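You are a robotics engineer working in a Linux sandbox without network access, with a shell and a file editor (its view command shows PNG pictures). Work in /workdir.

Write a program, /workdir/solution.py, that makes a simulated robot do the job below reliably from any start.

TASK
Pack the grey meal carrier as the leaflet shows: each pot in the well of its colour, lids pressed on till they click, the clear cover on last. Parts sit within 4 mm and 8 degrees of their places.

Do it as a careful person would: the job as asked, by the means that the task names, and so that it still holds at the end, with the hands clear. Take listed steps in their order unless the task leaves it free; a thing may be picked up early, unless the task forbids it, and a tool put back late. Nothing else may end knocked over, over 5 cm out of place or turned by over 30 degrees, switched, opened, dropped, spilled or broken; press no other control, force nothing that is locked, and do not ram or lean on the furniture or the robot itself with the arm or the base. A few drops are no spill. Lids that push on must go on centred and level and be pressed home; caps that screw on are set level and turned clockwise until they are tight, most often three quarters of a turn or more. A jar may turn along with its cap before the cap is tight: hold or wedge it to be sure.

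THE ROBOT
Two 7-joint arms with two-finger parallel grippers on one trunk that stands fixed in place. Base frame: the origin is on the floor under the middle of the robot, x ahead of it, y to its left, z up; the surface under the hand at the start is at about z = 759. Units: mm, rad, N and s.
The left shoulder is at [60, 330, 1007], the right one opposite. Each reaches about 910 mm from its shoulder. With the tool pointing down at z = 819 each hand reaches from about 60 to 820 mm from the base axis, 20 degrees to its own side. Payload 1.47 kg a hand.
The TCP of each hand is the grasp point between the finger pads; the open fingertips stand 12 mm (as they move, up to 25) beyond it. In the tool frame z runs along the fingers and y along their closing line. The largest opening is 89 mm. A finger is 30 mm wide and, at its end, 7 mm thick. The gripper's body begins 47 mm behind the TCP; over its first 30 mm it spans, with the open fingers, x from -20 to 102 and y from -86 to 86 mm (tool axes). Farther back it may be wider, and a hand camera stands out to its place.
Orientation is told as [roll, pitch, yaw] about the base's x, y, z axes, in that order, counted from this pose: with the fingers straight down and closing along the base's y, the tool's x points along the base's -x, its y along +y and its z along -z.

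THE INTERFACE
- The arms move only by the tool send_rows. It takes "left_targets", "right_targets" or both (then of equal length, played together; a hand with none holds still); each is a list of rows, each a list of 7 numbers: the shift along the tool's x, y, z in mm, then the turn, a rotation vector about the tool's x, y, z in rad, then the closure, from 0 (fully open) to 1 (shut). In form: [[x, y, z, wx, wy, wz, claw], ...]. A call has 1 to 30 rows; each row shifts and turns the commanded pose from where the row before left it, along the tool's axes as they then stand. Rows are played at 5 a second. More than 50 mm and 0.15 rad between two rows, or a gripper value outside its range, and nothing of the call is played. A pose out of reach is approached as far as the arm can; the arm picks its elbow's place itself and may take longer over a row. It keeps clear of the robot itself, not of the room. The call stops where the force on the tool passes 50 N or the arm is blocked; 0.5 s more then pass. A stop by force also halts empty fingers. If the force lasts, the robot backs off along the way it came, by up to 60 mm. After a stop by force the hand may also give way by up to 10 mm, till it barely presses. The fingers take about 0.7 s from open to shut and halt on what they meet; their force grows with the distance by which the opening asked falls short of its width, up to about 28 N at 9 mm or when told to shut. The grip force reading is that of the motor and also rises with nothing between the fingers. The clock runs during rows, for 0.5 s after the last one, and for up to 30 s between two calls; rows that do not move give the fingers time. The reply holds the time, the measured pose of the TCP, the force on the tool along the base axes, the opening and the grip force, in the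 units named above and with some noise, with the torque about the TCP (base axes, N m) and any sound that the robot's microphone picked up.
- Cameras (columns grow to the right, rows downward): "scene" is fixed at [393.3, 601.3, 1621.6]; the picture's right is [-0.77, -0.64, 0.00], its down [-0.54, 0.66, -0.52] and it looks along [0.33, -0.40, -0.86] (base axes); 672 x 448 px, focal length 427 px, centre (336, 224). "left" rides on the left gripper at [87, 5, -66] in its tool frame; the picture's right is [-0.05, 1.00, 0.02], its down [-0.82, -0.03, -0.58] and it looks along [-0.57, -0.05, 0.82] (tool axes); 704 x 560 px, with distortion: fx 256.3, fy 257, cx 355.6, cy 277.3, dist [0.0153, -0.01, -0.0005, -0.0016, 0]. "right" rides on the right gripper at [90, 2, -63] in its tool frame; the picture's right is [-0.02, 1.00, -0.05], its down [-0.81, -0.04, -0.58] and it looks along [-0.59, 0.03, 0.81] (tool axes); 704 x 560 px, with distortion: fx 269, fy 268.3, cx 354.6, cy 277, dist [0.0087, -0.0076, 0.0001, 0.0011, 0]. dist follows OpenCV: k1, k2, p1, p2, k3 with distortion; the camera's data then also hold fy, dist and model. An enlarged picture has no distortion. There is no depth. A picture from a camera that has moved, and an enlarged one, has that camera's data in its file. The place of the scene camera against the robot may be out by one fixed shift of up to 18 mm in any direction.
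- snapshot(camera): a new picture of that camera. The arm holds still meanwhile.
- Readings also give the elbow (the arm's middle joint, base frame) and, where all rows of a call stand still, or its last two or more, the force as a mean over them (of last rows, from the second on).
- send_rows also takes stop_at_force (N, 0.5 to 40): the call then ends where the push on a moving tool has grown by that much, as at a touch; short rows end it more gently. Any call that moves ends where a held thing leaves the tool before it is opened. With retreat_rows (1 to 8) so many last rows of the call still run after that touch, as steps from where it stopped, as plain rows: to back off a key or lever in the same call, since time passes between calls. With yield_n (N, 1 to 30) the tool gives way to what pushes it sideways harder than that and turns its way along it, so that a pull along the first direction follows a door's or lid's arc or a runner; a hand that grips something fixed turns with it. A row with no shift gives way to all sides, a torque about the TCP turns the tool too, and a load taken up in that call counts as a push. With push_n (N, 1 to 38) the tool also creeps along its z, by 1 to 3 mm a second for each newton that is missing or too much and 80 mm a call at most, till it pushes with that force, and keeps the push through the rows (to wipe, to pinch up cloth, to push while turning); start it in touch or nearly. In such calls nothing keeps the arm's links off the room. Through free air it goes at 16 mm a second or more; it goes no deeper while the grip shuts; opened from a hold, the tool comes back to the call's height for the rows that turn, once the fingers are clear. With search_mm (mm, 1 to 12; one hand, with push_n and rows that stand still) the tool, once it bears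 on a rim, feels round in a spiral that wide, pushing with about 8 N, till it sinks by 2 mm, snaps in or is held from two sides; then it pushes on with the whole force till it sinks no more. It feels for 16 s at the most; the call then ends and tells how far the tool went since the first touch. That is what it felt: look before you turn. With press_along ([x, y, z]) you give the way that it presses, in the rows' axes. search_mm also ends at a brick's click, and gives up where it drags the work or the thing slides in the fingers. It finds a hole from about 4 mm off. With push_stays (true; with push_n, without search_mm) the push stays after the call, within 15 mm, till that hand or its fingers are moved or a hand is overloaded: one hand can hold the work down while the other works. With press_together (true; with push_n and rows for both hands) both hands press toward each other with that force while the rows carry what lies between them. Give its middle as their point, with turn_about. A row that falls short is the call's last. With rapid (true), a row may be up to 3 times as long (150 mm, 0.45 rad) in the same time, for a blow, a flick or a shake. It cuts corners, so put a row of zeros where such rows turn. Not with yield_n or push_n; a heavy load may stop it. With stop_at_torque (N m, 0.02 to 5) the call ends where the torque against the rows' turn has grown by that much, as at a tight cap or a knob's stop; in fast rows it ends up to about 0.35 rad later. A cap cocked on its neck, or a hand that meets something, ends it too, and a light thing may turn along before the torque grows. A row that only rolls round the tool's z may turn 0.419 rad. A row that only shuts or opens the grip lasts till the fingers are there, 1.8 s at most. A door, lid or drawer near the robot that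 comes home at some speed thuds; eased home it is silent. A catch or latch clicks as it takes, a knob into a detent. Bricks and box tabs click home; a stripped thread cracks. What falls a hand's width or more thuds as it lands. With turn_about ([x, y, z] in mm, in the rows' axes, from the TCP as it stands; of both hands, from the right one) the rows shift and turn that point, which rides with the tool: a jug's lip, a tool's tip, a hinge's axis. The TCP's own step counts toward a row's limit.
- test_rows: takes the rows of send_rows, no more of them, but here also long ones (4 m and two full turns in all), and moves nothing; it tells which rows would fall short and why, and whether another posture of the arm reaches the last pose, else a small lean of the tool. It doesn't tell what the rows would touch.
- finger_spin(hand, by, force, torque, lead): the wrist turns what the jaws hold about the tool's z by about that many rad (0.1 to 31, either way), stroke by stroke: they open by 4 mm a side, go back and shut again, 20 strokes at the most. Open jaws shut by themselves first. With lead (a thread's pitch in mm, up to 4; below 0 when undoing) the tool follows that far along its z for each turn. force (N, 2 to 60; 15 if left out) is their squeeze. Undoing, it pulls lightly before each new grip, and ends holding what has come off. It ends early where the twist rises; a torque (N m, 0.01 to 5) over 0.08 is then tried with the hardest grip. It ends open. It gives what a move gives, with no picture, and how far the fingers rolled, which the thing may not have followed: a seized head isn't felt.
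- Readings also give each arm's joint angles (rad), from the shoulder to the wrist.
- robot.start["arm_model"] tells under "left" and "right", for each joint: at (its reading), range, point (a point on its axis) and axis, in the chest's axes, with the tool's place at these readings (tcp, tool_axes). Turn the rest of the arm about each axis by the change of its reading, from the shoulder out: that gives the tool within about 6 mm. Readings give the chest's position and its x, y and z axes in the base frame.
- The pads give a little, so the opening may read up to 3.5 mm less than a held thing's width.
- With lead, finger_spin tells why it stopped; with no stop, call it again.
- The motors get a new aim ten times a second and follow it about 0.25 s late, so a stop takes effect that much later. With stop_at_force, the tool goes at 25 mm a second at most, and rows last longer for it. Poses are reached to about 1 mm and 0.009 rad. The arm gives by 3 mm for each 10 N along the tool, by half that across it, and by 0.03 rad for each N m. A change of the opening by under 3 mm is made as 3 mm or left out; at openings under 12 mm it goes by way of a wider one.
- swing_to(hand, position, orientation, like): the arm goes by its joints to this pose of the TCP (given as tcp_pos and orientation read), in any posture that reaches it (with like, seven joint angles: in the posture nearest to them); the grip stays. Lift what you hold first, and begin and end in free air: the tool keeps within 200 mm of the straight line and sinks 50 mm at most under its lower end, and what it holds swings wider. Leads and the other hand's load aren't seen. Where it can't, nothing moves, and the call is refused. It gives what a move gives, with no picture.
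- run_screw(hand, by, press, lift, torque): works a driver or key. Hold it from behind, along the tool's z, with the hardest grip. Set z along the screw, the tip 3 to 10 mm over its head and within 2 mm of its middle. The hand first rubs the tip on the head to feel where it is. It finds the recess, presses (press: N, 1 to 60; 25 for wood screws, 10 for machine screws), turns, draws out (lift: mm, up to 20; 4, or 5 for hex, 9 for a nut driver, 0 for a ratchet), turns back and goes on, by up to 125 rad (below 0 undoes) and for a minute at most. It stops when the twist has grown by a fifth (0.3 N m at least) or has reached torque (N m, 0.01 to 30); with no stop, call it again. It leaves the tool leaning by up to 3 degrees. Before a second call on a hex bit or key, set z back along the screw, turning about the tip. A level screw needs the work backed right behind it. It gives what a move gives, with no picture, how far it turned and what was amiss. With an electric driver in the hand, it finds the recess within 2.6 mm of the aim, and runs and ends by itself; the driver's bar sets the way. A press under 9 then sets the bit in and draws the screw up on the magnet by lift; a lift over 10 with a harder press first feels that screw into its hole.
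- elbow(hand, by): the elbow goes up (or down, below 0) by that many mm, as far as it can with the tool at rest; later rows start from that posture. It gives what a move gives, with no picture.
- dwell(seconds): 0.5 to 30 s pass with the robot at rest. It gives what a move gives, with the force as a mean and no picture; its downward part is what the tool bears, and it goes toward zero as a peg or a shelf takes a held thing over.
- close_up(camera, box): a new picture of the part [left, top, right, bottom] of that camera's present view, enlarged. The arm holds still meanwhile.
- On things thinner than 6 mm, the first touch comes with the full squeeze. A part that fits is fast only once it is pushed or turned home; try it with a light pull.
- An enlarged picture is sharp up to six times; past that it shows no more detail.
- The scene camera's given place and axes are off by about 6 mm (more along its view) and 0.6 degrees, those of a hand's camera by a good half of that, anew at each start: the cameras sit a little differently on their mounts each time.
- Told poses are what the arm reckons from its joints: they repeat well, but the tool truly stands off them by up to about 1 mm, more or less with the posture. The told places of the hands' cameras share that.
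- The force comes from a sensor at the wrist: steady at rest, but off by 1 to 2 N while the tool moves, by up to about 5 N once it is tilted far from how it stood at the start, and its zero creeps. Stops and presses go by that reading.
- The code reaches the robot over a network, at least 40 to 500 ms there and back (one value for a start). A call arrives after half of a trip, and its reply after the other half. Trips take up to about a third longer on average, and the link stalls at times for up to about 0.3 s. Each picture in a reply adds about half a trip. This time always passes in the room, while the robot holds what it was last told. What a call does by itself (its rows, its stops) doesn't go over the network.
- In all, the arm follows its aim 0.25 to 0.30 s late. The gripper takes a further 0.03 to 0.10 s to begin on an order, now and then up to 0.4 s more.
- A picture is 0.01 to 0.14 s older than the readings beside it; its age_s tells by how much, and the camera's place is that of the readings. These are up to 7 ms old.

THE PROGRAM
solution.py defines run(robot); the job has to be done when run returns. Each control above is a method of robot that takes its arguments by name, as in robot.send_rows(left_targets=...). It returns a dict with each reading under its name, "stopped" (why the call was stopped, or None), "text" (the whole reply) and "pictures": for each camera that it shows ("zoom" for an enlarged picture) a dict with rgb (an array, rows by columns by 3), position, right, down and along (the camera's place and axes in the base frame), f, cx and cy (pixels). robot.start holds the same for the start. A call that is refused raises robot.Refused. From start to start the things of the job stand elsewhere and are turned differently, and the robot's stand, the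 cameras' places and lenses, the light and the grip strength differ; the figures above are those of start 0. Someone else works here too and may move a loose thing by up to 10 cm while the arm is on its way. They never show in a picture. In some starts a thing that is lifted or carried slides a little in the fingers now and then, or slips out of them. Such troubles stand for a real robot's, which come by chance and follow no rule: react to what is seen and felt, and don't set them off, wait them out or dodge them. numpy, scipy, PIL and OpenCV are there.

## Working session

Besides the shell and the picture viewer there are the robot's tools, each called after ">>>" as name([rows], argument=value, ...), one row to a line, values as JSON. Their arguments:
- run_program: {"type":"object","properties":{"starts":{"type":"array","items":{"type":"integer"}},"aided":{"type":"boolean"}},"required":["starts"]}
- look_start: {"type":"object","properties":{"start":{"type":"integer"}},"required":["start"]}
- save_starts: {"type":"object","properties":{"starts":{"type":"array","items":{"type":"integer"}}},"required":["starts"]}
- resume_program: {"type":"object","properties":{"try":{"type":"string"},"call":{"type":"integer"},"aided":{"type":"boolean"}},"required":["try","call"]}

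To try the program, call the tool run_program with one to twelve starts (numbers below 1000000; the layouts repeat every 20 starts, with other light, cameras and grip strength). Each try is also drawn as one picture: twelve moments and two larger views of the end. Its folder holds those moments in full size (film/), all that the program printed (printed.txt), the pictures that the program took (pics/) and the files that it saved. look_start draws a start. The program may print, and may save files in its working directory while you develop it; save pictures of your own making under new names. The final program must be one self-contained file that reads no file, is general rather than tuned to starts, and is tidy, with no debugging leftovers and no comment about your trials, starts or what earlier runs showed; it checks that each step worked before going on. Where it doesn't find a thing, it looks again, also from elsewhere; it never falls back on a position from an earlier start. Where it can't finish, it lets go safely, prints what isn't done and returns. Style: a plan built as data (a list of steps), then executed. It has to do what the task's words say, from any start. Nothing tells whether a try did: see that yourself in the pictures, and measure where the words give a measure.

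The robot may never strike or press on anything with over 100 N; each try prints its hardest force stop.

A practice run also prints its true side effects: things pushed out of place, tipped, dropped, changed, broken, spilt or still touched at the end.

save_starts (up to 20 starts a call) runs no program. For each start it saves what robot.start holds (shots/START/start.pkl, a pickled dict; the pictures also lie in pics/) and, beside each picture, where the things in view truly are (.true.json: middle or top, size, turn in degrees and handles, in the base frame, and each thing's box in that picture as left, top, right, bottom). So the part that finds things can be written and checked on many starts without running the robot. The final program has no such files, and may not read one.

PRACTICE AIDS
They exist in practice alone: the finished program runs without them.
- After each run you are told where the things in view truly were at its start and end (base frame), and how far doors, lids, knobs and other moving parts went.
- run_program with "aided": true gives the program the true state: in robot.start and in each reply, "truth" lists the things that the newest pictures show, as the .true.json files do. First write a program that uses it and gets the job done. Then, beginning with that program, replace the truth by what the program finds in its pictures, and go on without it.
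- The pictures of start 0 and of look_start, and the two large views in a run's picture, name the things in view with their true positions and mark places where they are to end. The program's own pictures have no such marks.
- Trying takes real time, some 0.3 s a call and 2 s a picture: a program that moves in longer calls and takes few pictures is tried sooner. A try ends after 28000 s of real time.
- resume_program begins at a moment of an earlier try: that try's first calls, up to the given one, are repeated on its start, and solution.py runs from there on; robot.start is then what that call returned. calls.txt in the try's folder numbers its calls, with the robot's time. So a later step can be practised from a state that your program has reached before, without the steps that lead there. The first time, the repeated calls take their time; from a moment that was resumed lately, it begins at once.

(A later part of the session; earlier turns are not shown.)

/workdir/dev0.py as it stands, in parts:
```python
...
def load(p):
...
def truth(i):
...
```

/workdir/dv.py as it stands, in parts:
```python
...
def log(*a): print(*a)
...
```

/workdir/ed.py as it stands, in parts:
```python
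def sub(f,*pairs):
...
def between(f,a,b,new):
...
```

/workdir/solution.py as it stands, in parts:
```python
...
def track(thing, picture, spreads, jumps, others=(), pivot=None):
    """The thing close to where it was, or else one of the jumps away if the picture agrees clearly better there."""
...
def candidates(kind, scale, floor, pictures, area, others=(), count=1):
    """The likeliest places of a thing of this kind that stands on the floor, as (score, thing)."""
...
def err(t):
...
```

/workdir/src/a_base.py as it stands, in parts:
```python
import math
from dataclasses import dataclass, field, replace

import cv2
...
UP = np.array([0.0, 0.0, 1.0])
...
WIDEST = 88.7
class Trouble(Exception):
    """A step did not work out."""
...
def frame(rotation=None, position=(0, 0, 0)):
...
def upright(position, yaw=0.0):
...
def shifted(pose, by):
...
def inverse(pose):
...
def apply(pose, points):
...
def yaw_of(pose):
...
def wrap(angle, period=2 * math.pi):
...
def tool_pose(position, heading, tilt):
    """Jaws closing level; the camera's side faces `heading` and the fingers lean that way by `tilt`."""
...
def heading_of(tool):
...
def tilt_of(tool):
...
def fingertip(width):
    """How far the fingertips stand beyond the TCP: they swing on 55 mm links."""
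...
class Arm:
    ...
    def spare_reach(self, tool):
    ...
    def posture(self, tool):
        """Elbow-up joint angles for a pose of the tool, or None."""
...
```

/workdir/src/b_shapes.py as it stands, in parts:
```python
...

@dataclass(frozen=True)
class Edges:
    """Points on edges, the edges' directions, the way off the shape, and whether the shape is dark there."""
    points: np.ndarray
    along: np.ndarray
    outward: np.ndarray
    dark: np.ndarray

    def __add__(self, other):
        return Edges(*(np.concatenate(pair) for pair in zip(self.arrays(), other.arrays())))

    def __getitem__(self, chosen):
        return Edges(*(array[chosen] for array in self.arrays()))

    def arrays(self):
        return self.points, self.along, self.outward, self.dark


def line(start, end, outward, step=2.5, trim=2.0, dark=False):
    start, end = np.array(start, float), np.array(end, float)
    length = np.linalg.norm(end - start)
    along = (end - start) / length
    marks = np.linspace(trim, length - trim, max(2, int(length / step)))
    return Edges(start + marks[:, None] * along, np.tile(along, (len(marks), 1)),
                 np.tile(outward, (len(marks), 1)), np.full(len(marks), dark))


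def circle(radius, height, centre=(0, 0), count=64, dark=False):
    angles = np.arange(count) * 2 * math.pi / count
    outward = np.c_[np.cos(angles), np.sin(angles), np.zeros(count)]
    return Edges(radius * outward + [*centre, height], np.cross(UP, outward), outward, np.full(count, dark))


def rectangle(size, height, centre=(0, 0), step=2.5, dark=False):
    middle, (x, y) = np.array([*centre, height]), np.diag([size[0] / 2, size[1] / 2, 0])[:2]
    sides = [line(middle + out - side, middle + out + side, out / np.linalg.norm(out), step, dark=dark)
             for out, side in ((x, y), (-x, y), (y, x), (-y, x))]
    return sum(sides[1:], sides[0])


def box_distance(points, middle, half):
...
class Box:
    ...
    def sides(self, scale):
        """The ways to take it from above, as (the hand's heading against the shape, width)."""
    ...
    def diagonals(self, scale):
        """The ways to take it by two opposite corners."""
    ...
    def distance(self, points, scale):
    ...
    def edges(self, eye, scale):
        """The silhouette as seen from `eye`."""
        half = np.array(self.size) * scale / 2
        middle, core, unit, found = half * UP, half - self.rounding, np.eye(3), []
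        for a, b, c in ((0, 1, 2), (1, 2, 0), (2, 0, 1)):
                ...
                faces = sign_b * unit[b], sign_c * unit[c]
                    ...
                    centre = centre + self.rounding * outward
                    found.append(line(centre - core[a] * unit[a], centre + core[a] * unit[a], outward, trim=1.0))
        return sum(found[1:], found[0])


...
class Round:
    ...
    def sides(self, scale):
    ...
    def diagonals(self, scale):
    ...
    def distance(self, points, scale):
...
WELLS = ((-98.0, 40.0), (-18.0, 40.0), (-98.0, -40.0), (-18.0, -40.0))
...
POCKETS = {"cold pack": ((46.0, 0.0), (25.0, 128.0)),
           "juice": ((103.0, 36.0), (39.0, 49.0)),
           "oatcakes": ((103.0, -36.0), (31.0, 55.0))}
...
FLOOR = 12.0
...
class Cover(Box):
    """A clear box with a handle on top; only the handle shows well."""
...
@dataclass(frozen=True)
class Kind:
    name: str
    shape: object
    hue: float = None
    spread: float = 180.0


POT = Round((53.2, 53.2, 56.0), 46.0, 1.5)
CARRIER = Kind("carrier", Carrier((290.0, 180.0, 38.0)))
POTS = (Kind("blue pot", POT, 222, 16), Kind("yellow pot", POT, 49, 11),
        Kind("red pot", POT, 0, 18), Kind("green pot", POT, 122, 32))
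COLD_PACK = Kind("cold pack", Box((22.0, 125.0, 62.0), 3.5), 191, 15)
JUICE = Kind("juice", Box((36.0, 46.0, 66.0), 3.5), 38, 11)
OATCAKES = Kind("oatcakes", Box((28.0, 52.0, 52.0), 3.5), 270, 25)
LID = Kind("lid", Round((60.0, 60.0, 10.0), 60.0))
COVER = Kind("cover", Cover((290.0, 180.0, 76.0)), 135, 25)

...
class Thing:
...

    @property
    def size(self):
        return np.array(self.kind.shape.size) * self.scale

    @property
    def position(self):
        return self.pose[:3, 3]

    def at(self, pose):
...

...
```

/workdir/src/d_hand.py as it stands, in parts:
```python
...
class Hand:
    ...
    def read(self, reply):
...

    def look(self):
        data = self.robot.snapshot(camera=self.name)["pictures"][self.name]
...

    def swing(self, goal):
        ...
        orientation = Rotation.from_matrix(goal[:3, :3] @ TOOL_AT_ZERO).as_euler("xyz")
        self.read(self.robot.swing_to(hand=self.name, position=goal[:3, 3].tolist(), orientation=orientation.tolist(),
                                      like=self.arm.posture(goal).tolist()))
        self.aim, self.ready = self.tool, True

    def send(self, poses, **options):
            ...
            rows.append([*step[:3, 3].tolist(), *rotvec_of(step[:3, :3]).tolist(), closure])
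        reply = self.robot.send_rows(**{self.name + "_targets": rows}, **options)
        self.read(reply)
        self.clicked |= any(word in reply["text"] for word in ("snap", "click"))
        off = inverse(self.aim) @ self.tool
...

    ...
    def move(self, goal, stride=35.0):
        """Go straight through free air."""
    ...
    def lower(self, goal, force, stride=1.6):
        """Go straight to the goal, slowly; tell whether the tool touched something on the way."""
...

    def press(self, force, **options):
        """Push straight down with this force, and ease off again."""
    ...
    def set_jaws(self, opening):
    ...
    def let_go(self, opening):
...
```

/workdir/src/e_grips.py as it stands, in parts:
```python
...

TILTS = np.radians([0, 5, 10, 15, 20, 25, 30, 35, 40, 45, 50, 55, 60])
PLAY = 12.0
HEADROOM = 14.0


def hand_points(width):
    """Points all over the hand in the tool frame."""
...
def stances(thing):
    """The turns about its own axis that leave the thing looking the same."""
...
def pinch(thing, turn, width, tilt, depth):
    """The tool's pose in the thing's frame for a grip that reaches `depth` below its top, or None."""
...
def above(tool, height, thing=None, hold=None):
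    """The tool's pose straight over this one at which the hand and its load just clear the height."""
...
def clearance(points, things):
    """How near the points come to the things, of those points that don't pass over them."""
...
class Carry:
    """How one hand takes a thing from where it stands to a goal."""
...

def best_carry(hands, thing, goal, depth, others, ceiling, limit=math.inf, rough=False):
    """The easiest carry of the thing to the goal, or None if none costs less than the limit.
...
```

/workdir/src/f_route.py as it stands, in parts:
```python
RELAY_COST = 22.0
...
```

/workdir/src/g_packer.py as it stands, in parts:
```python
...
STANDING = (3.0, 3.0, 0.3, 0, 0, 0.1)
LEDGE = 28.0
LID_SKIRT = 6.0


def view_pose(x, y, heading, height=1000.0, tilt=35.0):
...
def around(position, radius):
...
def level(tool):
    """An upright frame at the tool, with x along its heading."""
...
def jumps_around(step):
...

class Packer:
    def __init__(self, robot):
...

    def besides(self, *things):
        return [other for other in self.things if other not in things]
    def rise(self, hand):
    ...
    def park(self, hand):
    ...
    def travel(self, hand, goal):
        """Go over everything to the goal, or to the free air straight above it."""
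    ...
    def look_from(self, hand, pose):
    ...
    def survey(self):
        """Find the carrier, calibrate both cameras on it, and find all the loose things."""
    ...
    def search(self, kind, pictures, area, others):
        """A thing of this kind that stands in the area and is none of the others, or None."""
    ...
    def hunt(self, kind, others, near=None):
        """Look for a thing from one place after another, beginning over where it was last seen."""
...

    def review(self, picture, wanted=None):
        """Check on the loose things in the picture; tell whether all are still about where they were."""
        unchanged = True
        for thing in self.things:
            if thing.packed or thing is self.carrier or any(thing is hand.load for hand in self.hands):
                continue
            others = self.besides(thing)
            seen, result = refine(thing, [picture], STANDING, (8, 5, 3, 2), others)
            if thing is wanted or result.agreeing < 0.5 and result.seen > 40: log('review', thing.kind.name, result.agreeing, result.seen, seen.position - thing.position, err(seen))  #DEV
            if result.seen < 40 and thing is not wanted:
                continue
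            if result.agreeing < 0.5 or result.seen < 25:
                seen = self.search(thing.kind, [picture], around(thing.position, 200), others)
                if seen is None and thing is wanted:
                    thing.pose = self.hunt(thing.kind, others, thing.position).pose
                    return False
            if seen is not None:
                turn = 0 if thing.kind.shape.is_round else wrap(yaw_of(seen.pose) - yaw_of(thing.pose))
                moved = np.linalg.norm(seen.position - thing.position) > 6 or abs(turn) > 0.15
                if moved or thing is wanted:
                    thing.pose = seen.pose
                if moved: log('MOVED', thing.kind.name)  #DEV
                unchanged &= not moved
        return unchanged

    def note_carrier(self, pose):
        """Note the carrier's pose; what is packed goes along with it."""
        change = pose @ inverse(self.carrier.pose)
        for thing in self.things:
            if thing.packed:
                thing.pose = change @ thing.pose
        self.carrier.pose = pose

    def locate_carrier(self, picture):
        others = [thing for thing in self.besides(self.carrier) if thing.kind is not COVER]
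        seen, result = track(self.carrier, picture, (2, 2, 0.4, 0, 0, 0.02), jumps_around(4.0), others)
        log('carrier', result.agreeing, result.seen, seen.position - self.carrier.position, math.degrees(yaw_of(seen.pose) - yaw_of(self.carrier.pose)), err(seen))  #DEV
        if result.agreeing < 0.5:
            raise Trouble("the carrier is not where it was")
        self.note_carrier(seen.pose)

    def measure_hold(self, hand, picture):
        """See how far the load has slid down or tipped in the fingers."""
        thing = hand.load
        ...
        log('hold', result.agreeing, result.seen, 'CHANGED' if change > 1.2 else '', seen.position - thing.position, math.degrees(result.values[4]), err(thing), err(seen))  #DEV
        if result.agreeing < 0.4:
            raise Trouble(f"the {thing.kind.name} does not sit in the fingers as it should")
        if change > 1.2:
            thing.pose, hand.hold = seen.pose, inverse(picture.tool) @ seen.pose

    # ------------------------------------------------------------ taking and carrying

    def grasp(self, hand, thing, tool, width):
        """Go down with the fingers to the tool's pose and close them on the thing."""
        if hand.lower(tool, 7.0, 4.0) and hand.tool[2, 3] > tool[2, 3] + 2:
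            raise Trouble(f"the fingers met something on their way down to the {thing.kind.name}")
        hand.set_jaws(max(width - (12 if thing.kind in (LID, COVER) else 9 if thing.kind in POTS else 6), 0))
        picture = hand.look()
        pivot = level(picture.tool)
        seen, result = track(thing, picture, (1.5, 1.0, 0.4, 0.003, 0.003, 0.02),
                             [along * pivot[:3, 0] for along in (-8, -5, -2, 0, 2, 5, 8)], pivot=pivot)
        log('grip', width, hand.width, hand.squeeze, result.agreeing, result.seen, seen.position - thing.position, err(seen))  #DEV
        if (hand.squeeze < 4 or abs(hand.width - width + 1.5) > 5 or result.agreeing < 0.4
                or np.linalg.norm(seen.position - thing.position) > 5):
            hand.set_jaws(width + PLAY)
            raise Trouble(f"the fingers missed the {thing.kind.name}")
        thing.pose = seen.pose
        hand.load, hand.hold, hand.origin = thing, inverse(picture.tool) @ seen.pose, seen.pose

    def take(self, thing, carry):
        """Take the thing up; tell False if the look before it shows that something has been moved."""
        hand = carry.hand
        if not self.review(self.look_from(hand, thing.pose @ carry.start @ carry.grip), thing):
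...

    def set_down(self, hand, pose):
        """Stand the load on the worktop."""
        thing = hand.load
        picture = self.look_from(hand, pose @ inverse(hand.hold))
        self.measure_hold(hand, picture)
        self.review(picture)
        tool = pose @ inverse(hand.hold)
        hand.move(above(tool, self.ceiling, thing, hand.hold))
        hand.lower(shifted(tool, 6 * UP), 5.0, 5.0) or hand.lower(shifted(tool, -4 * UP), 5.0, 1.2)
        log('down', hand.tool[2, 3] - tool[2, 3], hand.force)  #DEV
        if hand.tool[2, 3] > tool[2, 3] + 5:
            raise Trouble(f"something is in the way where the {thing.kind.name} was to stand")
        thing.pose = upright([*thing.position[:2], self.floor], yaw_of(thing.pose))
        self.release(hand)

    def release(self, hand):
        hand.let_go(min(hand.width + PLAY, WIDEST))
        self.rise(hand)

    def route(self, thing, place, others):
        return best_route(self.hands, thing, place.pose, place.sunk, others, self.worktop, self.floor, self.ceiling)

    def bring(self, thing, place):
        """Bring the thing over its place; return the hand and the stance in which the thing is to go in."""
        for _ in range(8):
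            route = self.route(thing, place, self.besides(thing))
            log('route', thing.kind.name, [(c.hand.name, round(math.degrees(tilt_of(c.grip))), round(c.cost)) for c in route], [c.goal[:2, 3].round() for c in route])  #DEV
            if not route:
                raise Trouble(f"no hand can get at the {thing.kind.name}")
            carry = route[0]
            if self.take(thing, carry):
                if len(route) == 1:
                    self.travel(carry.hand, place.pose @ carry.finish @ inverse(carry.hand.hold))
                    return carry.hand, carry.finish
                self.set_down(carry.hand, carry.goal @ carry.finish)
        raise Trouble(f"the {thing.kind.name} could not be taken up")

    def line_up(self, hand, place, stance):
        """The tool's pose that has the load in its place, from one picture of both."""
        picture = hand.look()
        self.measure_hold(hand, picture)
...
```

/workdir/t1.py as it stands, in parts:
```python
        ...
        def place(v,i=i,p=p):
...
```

```bash
cd /workdir && export OMP_NUM_THREADS=1 && python - <<'E'
from ed import *
sub('b_shapes.py','''found.append(line(centre - core[a] * unit[a], centre + core[a] * unit[a], outward, trim=1.0))''',
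'''reach = core[a] * unit[a]
                    found.append(line(centre - reach, centre + reach, outward, step=core[a] / 9, trim=1.0))''')
sub('g_packer.py','LEDGE = 28.0','LEDGE = 30.0')
between('g_packer.py','    def review(self, picture, wanted=None):','    def measure_hold','''    def review(self, picture, wanted=None):
        """Check on the loose things in the picture; tell whether all are still about where they were."""
        unchanged = True
        for thing in self.loose:
            others = self.besides(thing)
            seen, result = track(thing, picture, STANDING, jumps_around(5.0), others)
            if thing is wanted or result.agreeing < 0.55 and result.seen > 35: log('review', thing.kind.name, result.agreeing, result.seen, seen.position - thing.position, err(seen))  #DEV
            if result.seen < 35 and thing is not wanted:
                continue
            if result.agreeing < 0.55 or result.seen < 20:
                seen = self.search(thing.kind, [picture], around(thing.position, 200), others)
                if seen is None and thing is wanted:
                    thing.pose = self.hunt(thing.kind, others, thing.position).pose
                    return False
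            if seen is not None:
                turn = 0 if thing.kind.shape.is_round else wrap(yaw_of(seen.pose) - yaw_of(thing.pose))
                moved = np.linalg.norm(seen.position - thing.position) > 6 or abs(turn) > 0.15
                if moved or thing is wanted:
                    thing.pose = seen.pose
                if moved: log('MOVED', thing.kind.name, result.agreeing, result.seen, err(seen))  #DEV
                unchanged &= not moved
        return unchanged

    def note_carrier(self, pose):
        """Note the carrier's pose; what is packed goes along with it."""
        change = pose @ inverse(self.carrier.pose)
        for thing in self.things:
            if thing.packed:
                thing.pose = change @ thing.pose
        self.carrier.pose = pose

    def sees_carrier(self, picture):
        """Tell whether the picture shows the carrier about where it was, and note its exact pose."""
        others = [thing for thing in self.besides(self.carrier) if thing.kind is not COVER]
        seen, result = track(self.carrier, picture, (2, 2, 0.4, 0, 0, 0.02), jumps_around(4.0), others)
        log('carrier', result.agreeing, result.seen, seen.position - self.carrier.position, math.degrees(yaw_of(seen.pose) - yaw_of(self.carrier.pose)), err(seen))  #DEV
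        if result.agreeing > 0.5:
            self.note_carrier(seen.pose)
        return result.agreeing > 0.5

    def regain_carrier(self):
        """Look for the carrier from one place after another."""
        last = self.carrier.pose
        x, y, z = last[:3, 3]
        for dx, dy in ((-80, 0), (-60, 90), (-60, -90)):
            picture = self.look_from(self.hands[0], view_pose(x + dx, y + dy, -10, z + 200))
            guesses = candidates(CARRIER, self.carrier.scale, z, [picture], around((x, y), 300), count=3)
            for pose in [last] + [guess.pose for _, guess in guesses]:
                self.note_carrier(pose)
                if self.sees_carrier(picture):
                    return
            self.note_carrier(last)
        raise Trouble("the carrier was not found again")

''')
between('g_packer.py','    def grasp(self','    def take(self','''    def grasp(self, hand, thing, tool, width):
        """Go down with the fingers to the tool's pose and close them on the thing."""
        if hand.lower(tool, 7.0, 4.0) and hand.tool[2, 3] > tool[2, 3] + 2:
            raise Trouble(f"the fingers met something on their way down to the {thing.kind.name}")
        hand.set_jaws(max(width - thing.kind.squeeze, 0))
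        picture = hand.look()
        pivot = level(picture.tool)
        seen, result = track(thing, picture, (1.5, 1.0, 0.4, 0.003, 0.003, 0.02),
                             [along * pivot[:3, 0] for along in (-8, -5, -2, 0, 2, 5, 8)], pivot=pivot)
        log('grip', width, hand.width, hand.squeeze, result.agreeing, result.seen, seen.position - thing.position, err(seen))  #DEV
        gripped = hand.squeeze > 4 and abs(hand.width - width + 1.5) < 5 and result.agreeing > 0.4
        centred = np.linalg.norm(seen.position - thing.position) < 5
        if gripped:
            thing.pose = seen.pose
        if not (gripped and centred):
            hand.set_jaws(width + PLAY)
            raise Trouble(f"the fingers missed the {thing.kind.name}")
        hand.load, hand.hold, hand.origin = thing, inverse(picture.tool) @ seen.pose, seen.pose

''')
between('g_packer.py','    def set_down(self',None,'''    def set_down(self, hand, pose):
        """Stand the load on what is under this pose."""
        thing = hand.load
        picture = self.look_from(hand, pose @ inverse(hand.hold))
        self.measure_hold(hand, picture)
        self.review(picture)
        tool = pose @ inverse(hand.hold)
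        hand.move(above(tool, self.ceiling, thing, hand.hold))
        height = hand.touch_down(tool, 10)
        log('down', height, hand.force)  #DEV
        if height > 9:
            raise Trouble(f"something is in the way where the {thing.kind.name} was to stand")
        self.release(hand)
        thing.pose = pose

    def release(self, hand):
        hand.let_go(min(hand.width + PLAY, WIDEST))
        self.rise(hand)

    def route(self, thing, place, *gone):
        return Planner(self.hands, self.besides(thing, *gone), self.worktop, self.floor, self.ceiling).route(thing, place)

    def make_room(self, thing, place):
        """Set aside a neighbour that keeps the hands from the thing."""
        nearest = sorted(self.loose, key=lambda other: other.distance(thing.position))
        for other in nearest[1:4]:
            if other.kind is not COVER and self.route(thing, place, other):
                carry = Planner(self.hands, self.besides(other), self.worktop, self.floor, self.ceiling).aside(other)
                log('ASIDE', other.kind.name, carry and (carry.hand.name, carry.cost, carry.goal[:2, 3]))  #DEV
                if carry:
                    if self.take(other, carry):
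                        self.set_down(carry.hand, carry.goal @ carry.finish)
                    return
        raise Trouble(f"no hand can get at the {thing.kind.name}")

    def bring(self, thing, place):
        """Bring the thing over its place; return the hand and the stance in which the thing is to go in."""
        for _ in range(8):
            route = self.route(thing, place)
            log('route', thing.kind.name, [(c.hand.name, round(math.degrees(tilt_of(c.grip))), round(c.cost)) for c in route], [c.goal[:2, 3].round() for c in route])  #DEV
            if not route:
                self.make_room(thing, place)
            elif self.take(thing, route[0]):
                hand, finish = route[0].hand, route[0].finish
                if len(route) == 1:
                    self.travel(hand, place.pose @ finish @ inverse(hand.hold))
                    return hand, finish
                self.set_down(hand, route[0].goal @ finish)
        raise Trouble(f"the {thing.kind.name} could not be taken up")

    def line_up(self, hand, place, stance, height):
        """Hold the load this high over its place, by one picture of both; return the tool's pose for the place."""
        picture = hand.look()
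        if not self.measure_hold(hand, picture):
            raise Trouble(f"the {hand.load.kind.name} does not sit in the fingers as it should")
        if not self.sees_carrier(picture):
            raise CarrierMoved("the carrier is not where it was")
        tool = place.pose @ stance @ inverse(hand.hold)
        hand.move(shifted(tool, height * UP), 15.0)
        return tool

    def inspect(self, hand, thing, place):
        """Look at a thing that has just been let go in its place."""
        picture = hand.look()
        self.sees_carrier(picture)
        others = [] if thing.kind is COVER else self.besides(thing)
        seen, result = track(thing, picture, (1.5, 1.5, 0.5, 0.005, 0.005, 0.03), jumps_around(2.0), others)
        offset = apply(inverse(place.pose), seen.position)
        log('inspect', result.agreeing, result.seen, offset, np.degrees(result.values[3:]), err(seen))  #DEV
        thing.pose = upright(seen.position, yaw_of(seen.pose))
        return result.agreeing > 0.4 and np.linalg.norm(offset) < 4.5

    # ------------------------------------------------------------ the steps

    def seat(self, thing, place):
        """Lower a thing into its well or pocket, or the cover onto its ledge, until it rests there."""
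        hand, stance = self.bring(thing, place)
        clear = place.sunk + 6 if thing.kind is not COVER else self.ceiling - place.pose[2, 3]
        self.line_up(hand, place, stance, clear + 4)
        for attempt in range(4):
            tool = self.line_up(hand, place, stance, clear)
            height = hand.touch_down(tool, 11, place.sunk + 6)
            log('seat', height, hand.tool[:3, 3] - tool[:3, 3], hand.force)  #DEV
            if attempt and height > place.sunk / 2:
                hand.press(9, search_mm=3)
                height = hand.touch_down(shifted(hand.aim, (tool[2, 3] - hand.aim[2, 3]) * UP), 11, place.sunk)
                log('felt', height, hand.tool[:3, 3] - tool[:3, 3], hand.force)  #DEV
            if -10.5 < height < place.sunk / 2:
                break
            log('JAM')  #DEV
            hand.move(shifted(hand.aim, (tool[2, 3] + clear + 4 - hand.aim[2, 3]) * UP), 10.0)
        else:
            raise Trouble(f"the {thing.kind.name} did not go home")
        self.release(hand)
        thing.pose = place.pose @ stance
        if not self.inspect(hand, thing, place):
            raise Trouble(f"the {thing.kind.name} does not sit in its place")

    def cap(self, lid, place):
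        """Press a lid onto a pot until it clicks."""
        hand, stance = self.bring(lid, place)
        self.line_up(hand, place, stance, 14)
        tool = self.line_up(hand, place, stance, 11)
        hand.clicked = False
        hand.touch_down(tool, 4, 11)
        log('touch', tool[:3, 3], hand.tool[:3, 3] - tool[:3, 3], hand.force)  #DEV
        if not hand.clicked:
            hand.press(20)
        self.release(hand)
        lid.pose = place.pose
        self.inspect(hand, lid, place)
        if not hand.clicked:
            self.press_home(hand, lid)
        log('CLICK', hand.clicked)  #DEV
        if not hand.clicked:
            raise Trouble("the lid did not click")

    def press_home(self, hand, lid):
        """Push on the middle of a lid with the shut fingertips, harder than a grip on its rim can."""
        tool = tool_pose(lid.position + lid.size * UP, heading_of(hand.aim), tilt_of(hand.aim))
        tool = tool @ frame(None, (0, 0, -fingertip(0)))
        hand.asked = 0.0
        hand.move(shifted(tool, 12 * UP), 15.0)
        hand.touch_down(tool, 8, 12)
        log('touch', tool[:3, 3], hand.tool[:3, 3] - tool[:3, 3], hand.force)  #DEV
        for force in (28, 38):
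            if not hand.clicked:
                hand.press(force)
        self.rise(hand)

    def plan(self):
        """The leaflet's steps."""
        carrier, scale = self.carrier, self.carrier.scale

        def of(*kinds):
            return sorted((thing for thing in self.things if thing.kind in kinds), key=lambda thing: thing.position[0])

        def within(middle, height=FLOOR):
            return Place(carrier, np.array([*middle, height]) * scale, carrier.size[2] - height * scale)

        def pocket(kind):
            return Step(f"{kind.name} into the carrier", self.seat, of(kind)[0], within(POCKETS[kind.name][0]))

        def rim(pot):
            return Place(pot, (pot.size[2] - LID_SKIRT * scale) * UP)

        pots = of(*POTS)
        return [pocket(COLD_PACK),
                *[Step(f"{pot.kind.name} into its well", self.seat, pot, within(self.wells[pot.kind])) for pot in pots],
                *[Step(f"lid onto the {pot.kind.name}", self.cap, lid, rim(pot)) for lid, pot in zip(of(LID), pots)],
                pocket(JUICE),
                pocket(OATCAKES),
                Step("cover onto the carrier", self.seat, of(COVER)[0], within((0, 0), LEDGE))]

    def recover(self, thing, trouble):
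        """Get the hand free and empty, and find what has strayed, ready for another try."""
        hand = self.busy
        if isinstance(trouble, Slipped):  #DEV
            hand.look(); log('SLIP', thing.position - [0, 0, self.floor], hand.origin[:2, 3], truth(thing))  #DEV
        self.rise(hand)
        if hand.load is not None:
            self.set_down(hand, hand.origin)
        if isinstance(trouble, CarrierMoved):
            self.regain_carrier()
        if isinstance(trouble, Slipped):
            thing.pose = upright([*thing.position[:2], self.floor], yaw_of(thing.pose))
            self.look_from(hand, shifted(hand.aim, 30 * UP)); log(truth(thing))  #DEV

    def execute(self, step):
        """Do one step, with further tries where it does not work out."""
        trouble = None
        for _ in range(ATTEMPTS):
            try:
                if trouble:
                    self.recover(step.thing, trouble)
                step.skill(step.thing, step.place)
                step.thing.packed = True
                return
            except Trouble as latest:
                log('TROUBLE', latest)  #DEV
                trouble = latest
        raise trouble

    def withdraw(self):
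        """Put back what is still held and take the hand clear."""
        hand = self.busy
        if hand.load is not None:
            with suppress(Trouble):
                self.set_down(hand, hand.origin)
        with suppress(Trouble):
            if hand.load is not None:
                hand.lower(above(hand.aim, self.floor, hand.load, hand.hold), 5.0, 4.0)
                self.release(hand)
        with suppress(Trouble):
            self.park(hand)


def run(robot):
    packer, steps = Packer(robot), []
    try:
        packer.survey()
        steps = packer.plan()
        for step in steps:
            log('=====', step.title)  #DEV
            packer.execute(step)
    except Trouble as trouble:
        undone = [step.title for step in steps if not step.thing.packed] or ["all of the packing"]
        print(f"Stopped because {trouble}. Not done: {'; '.join(undone)}.")
    finally:
        packer.withdraw()
''')
sub('g_packer.py','''        if result.agreeing < 0.4:
            raise Trouble(f"the {thing.kind.name} does not sit in the fingers as it should")
        if change > 1.2:
            thing.pose, hand.hold = seen.pose, inverse(picture.tool) @ seen.pose
''','''        if result.agreeing > 0.4 and change > 1.2:
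            thing.pose, hand.hold = seen.pose, inverse(picture.tool) @ seen.pose
        return result.agreeing > 0.4
''','''        """See how far the load has slid down or tipped in the fingers."""''','''        """Note how far the load has slid down or tipped in the fingers; tell whether it could be made out."""''',
'''    def besides(self, *things):''','''    @property
    def loose(self):
        """What is neither packed nor held."""
        return [thing for thing in self.besides(self.carrier, *(hand.load for hand in self.hands)) if not thing.packed]

    def besides(self, *things):''',
'LID_SKIRT = 6.0\n','LID_SKIRT = 6.0\nATTEMPTS = 6\n')
between('g_packer.py','@dataclass\nclass Place:','class Packer:','''class CarrierMoved(Trouble):
    """The carrier does not show where it was."""


@dataclass
class Step:
    title: str
    skill: object
    thing: Thing
    place: Place


''')
sub('d_hand.py','''    def press(self, force, **options):''','''    def touch_down(self, tool, beyond, slowly=6.0):
        """Go down to the tool's pose and beyond until something bears the load; tell how far above the pose that is."""
        if self.aim[2, 3] < tool[2, 3] + slowly + 4 or not self.lower(shifted(tool, slowly * UP), 5.0, 5.0):
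            self.lower(shifted(tool, -beyond * UP), 5.0)
        return self.tool[2, 3] - tool[2, 3]

    def press(self, force, **options):''',
'''        reply = self.robot.send_rows(**{self.name + "_targets": rows}, **options)
        self.read(reply)
''','''        reply = self.order(self.robot.send_rows, **{self.name + "_targets": rows}, **options)
''','''        self.read(self.robot.swing_to(hand=self.name, position=goal[:3, 3].tolist(), orientation=orientation.tolist(),
                                      like=self.arm.posture(goal).tolist()))
''','''        self.order(self.robot.swing_to, hand=self.name, position=goal[:3, 3].tolist(),
                   orientation=orientation.tolist(), like=self.arm.posture(goal).tolist())
''','''    def look(self):''','''    def order(self, control, **arguments):
        try:
            reply = control(**arguments)
        except self.robot.Refused as refusal:
            self.aim = self.tool
            raise Trouble(f"a move of the {self.name} hand was refused ({refusal})") from refusal
        self.read(reply)
        return reply

    def look(self):''')
sub('b_shapes.py','''class Kind:
    name: str
    shape: object
    hue: float = None
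    spread: float = 180.0
''','''class Kind:
    """`hue` and its `spread` are in degrees; the jaws are asked to close by `squeeze` mm past the width."""
    name: str
    shape: object
    hue: float = None
    spread: float = 180.0
    squeeze: float = 6.0
''','''POTS = (Kind("blue pot", POT, 222, 16), Kind("yellow pot", POT, 49, 11),
        Kind("red pot", POT, 0, 18), Kind("green pot", POT, 122, 32))''','''POTS = (Kind("blue pot", POT, 222, 16, 9), Kind("yellow pot", POT, 49, 11, 9),
        Kind("red pot", POT, 0, 18, 9), Kind("green pot", POT, 122, 32, 9))''',
'Round((60.0, 60.0, 10.0), 60.0))','Round((60.0, 60.0, 10.0), 60.0), squeeze=12)','76.0)), 135, 25)','76.0)), 135, 25, 12)')
s=open('src/e_grips.py').read(); open('src/e_grips.py','w').write(s[:s.index('def best_carry')].rstrip()+'\n')
open('src/f_route.py','w').write('''

@dataclass
class Place:
    """Where a thing belongs: `offset` from the foot of its host, and how deep it is sunk there."""
    host: Thing
    offset: np.ndarray
    sunk: float = 0.0

    @property
    def pose(self):
        return self.host.pose @ frame(None, self.offset)


def grip_depth(thing, sunk):
    """How far the fingers may reach down from the thing's top when it is sunk that deep."""
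    if thing.kind is COVER:
        return Cover.HANDLE.size[2] * thing.scale - 3
    if thing.kind is LID:
        return thing.size[2] - 1.5
    return min(thing.size[2] - sunk - 4, 32.0)


@dataclass
class Planner:
    """Chooses hands and grips for moving one thing among the others. `worktop` is the outline of the safe area."""
    hands: list
    others: list
    worktop: np.ndarray
    floor: float
    ceiling: float

    def stance(self, hand, thing, pose, grip, cloud):
        """The cost of the easiest stance in which the hand can hold the thing at this pose, and that stance."""
        near = [other for other in self.others if other.distance(pose[:3, 3] + thing.size * UP) < 170]
        options = []
        for stance in stances(thing):
            tool = pose @ stance @ grip
            spin = abs(hand.spin(tool))
            spare = min(hand.arm.spare_reach(at) for at in (tool, above(tool, self.ceiling, thing, inverse(grip))))
            if spin < 2.0 and spare > 8:
                options.append((4 * spin ** 2 + max(30 - spare, 0) ** 2 / 40, tool, stance))
        choice = math.inf, None
        for cost, tool, stance in sorted(options, key=lambda option: option[0]):
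            if cost < choice[0]:
                room = clearance(apply(tool, cloud), near)
                if room > 3.0:
                    choice = min(choice, (cost + max(14 - room, 0) ** 2 / 4, stance), key=lambda pair: pair[0])
        return choice

    def carry(self, thing, goal, sunk=0.0, limit=math.inf, rough=False):
        """The easiest carry of the thing to the goal, or None if none costs less than the limit.

        A rough carry, which needs no exact turn at its goal, may take a box by its corners."""
        best, shape = None, thing.kind.shape
        ways = [(0.0, *way) for way in shape.sides(thing.scale)]
        ways += [(45.0, *way) for way in shape.diagonals(thing.scale) if rough]
        for tilt, (risk, turn, width) in product(TILTS, ways):
            grip = pinch(thing, turn, width, math.radians(tilt), grip_depth(thing, sunk))
            if grip is None:
                continue
            cloud = hand_points(width + PLAY)
            for hand in self.hands:
                cost = risk + tilt ** 2 / 40 + (0 if rough else 3 * max(tilt - 25, 0))
                if cost < limit:
                    extra, finish = self.stance(hand, thing, goal, grip, cloud)
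                    cost += extra
                if cost < limit:
                    extra, start = self.stance(hand, thing, thing.pose, grip, cloud)
                    cost += extra
                if cost < limit:
                    best, limit = Carry(hand, width, grip, start, finish, goal, cost), cost
        return best

    def free_spots(self, thing):
        """Free places on the worktop for the thing, those first that suit both arms."""
        x, y = np.meshgrid(np.arange(480.0, 800.0, 15.0), np.arange(-250.0, 500.0, 15.0))
        points = np.c_[x.ravel(), y.ravel(), np.full(x.size, self.floor)]
        points = points[[cv2.pointPolygonTest(self.worktop, tuple(point[:2]), False) > 0 for point in points]]
        room = np.min([other.distance(points + 5 * UP) for other in self.others], axis=0)
        room -= np.hypot(*thing.size[:2]) / 2
        cost = np.maximum(30 - room, 0) ** 2 / 10 + np.linalg.norm(points[:, :2] - BETWEEN_ARMS, axis=1) / 10
        spots = []
        for index in np.argsort(cost):
            if room[index] > 3 and all(np.linalg.norm(points[index] - spot) > 35 for spot in spots):
                spots.append(points[index])
        return spots[:8]

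    def stages(self, thing, yaw):
        """Poses in which the thing could stand for a while, as (cost, pose)."""
        turns = [0.0] if thing.kind.shape.is_round else np.radians([0, 45, 90, 135])
        return [(RELAY_COST + 2 * rank, upright(spot, yaw + turn))
                for rank, spot in enumerate(self.free_spots(thing)) for turn in turns]

    def route(self, thing, place):
        """The carries that bring the thing to its place: one, or two by way of a free spot on the worktop."""
        direct = self.carry(thing, place.pose, place.sunk)
        route, limit = ([direct], direct.cost) if direct else ([], math.inf)
        if thing.kind is COVER or limit < RELAY_COST + 5:
            return route
        for cost, stage in self.stages(thing, yaw_of(place.pose)):
            second = self.carry(thing.at(stage), place.pose, place.sunk, limit - cost)
            first = second and self.carry(thing, stage, limit=limit - cost - second.cost, rough=True)
            if first:
                route, limit = [first, second], cost + first.cost + second.cost
        return route

    def aside(self, thing):
        """A carry of the thing to any free spot away from where it stands, or None."""
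        carries = (self.carry(thing, stage, rough=True) for _, stage in self.stages(thing, 0.0)
                   if np.linalg.norm(stage[:3, 3] - thing.position) > 100)
        return next(filter(None, carries), None)
''')
sub('e_grips.py','TILTS = np.radians([0, 5, 10, 15, 20, 25, 30, 35, 40, 45, 50, 55, 60])','TILTS = range(0, 61, 5)','HEADROOM = 14.0\n','HEADROOM = 14.0\nRELAY_COST = 22.0\nBETWEEN_ARMS = (540.0, 40.0)\n')
sub('a_base.py','from dataclasses import dataclass, field, replace\n','from contextlib import suppress\nfrom dataclasses import dataclass, replace\nfrom itertools import product\n')
sub('g_packer.py','''    def route(self, thing, place, *gone):
        return Planner(self.hands, self.besides(thing, *gone), self.worktop, self.floor, self.ceiling).route(thing, place)
''','''    def planner(self, *moved):
        return Planner(self.hands, self.besides(*moved), self.worktop, self.floor, self.ceiling)
''','self.route(thing, place, other)','self.planner(thing, other).route(thing, place)','Planner(self.hands, self.besides(other), self.worktop, self.floor, self.ceiling).aside','self.planner(other).aside','route = self.route(thing, place)','route = self.planner(thing).route(thing, place)')
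E
./build.sh; python -m pyflakes solution.py 2>&1 | head
cat > t12.py <<'E'
from dv import *
from dev0 import truth, start
KN={'meal carrier':CARRIER,'cold pack':COLD_PACK,'apple juice brick':JUICE,'oatcake packet':OATCAKES,'portion lid':LID,'carrier cover':COVER}
def world(i):
    tr=truth(i); s=[t for t in tr if t['name']=='meal carrier'][0]['size'][0]/290; T=[]; k=0
    for t in tr:
        if t['name']=='leaflet': continue
        if t['name']=='portion pot': kind=POTS[(3,2,1,0)[k]]; k+=1
        else: kind=KN[t['name']]
        T.append(Thing(kind,upright([*t['centre'][:2],t['foot_top_z'][0]],math.radians(t['yaw'])),s))
    P=Packer(types.SimpleNamespace(start=start(i))); P.things=T; P.carrier=[t for t in T if t.kind is CARRIER][0]
    P.worktop=cv2.convexHull(np.float32([t.position[:2] for t in T])); P.wells=dict(zip(POTS[::-1],WELLS))
    return P
def one(i):
    P=world(i); txt=''; t0=time.time()
    for st in P.plan():
        t=st.thing; r=P.planner(t).route(t,st.place)
        if len(r)!=1 or r[0].cost>45: txt+=t.kind.name[:3]+':'+('+'.join('%s%d(%d)'%(c.hand.name[0],round(math.degrees(tilt_of(c.grip))),c.cost) for c in r) or 'NONE')+' '
        t.pose=st.place.pose; t.packed=True
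    return '%d %s %.0fs'%(i,txt,time.time()-t0)
if __name__=='__main__':
    import multiprocessing as mp
    for l in mp.Pool(4).map(one,range(20)): print(l)
E
nproc; python t12.py
```

```text
1547 solution.py
python3.13: No module named pyflakes
1
0 red:r30(26)+l0(7) yel:r40(51)+l0(2)  4s
1 jui:r55(155)+l15(15) oat:r40(46)+l5(1)  19s
2 red:r35(41)+l5(6)  3s
3 red:r25(18)+l5(10) yel:r35(31)+l0(2)  4s
4 gre:r0(0)+l5(3) yel:r35(31)+l0(2)  3s
5 blu:r35(38)+l0(8)  3s
6 gre:r10(2)+l5(2) red:r45(60)+l10(14)  5s
7 blu:r35(73) gre:r35(30)+l10(5)  4s
8 jui:r45(57)+l0(6)  12s
9 yel:r0(0)+l0(0) jui:r35(68)  7s
10 blu:r30(49) red:r45(54)+l10(15)  4s
11 red:r10(2)+l15(9) gre:r50(71)+l10(5)  4s
12 red:r10(2)+l15(13) blu:r35(32)+l0(8) gre:r40(43)+l10(4)  5s
13 yel:r0(0)+l0(2) gre:r25(15)+l10(3) red:r60(101)+l15(15)  6s
14 red:r0(0)+l10(4) gre:r30(49)+l5(1)  5s
15 yel:r10(2)+l20(14) gre:r20(10)+l20(12) red:r35(39)+l20(17)  4s
16 red:r30(24)+l15(13) jui:r35(39)+l10(11)  7s
17 yel:r5(0)+l0(0) red:r30(30)+l20(11) blu:r35(31)+l20(14)  2s
18 red:r10(2)+l10(11) yel:r30(45) oat:r55(86)+r5(3)  7s
19 yel:r10(5)+l0(0) gre:r35(37)+l10(4) blu:r30(54) lid:r30(78)  4s
```

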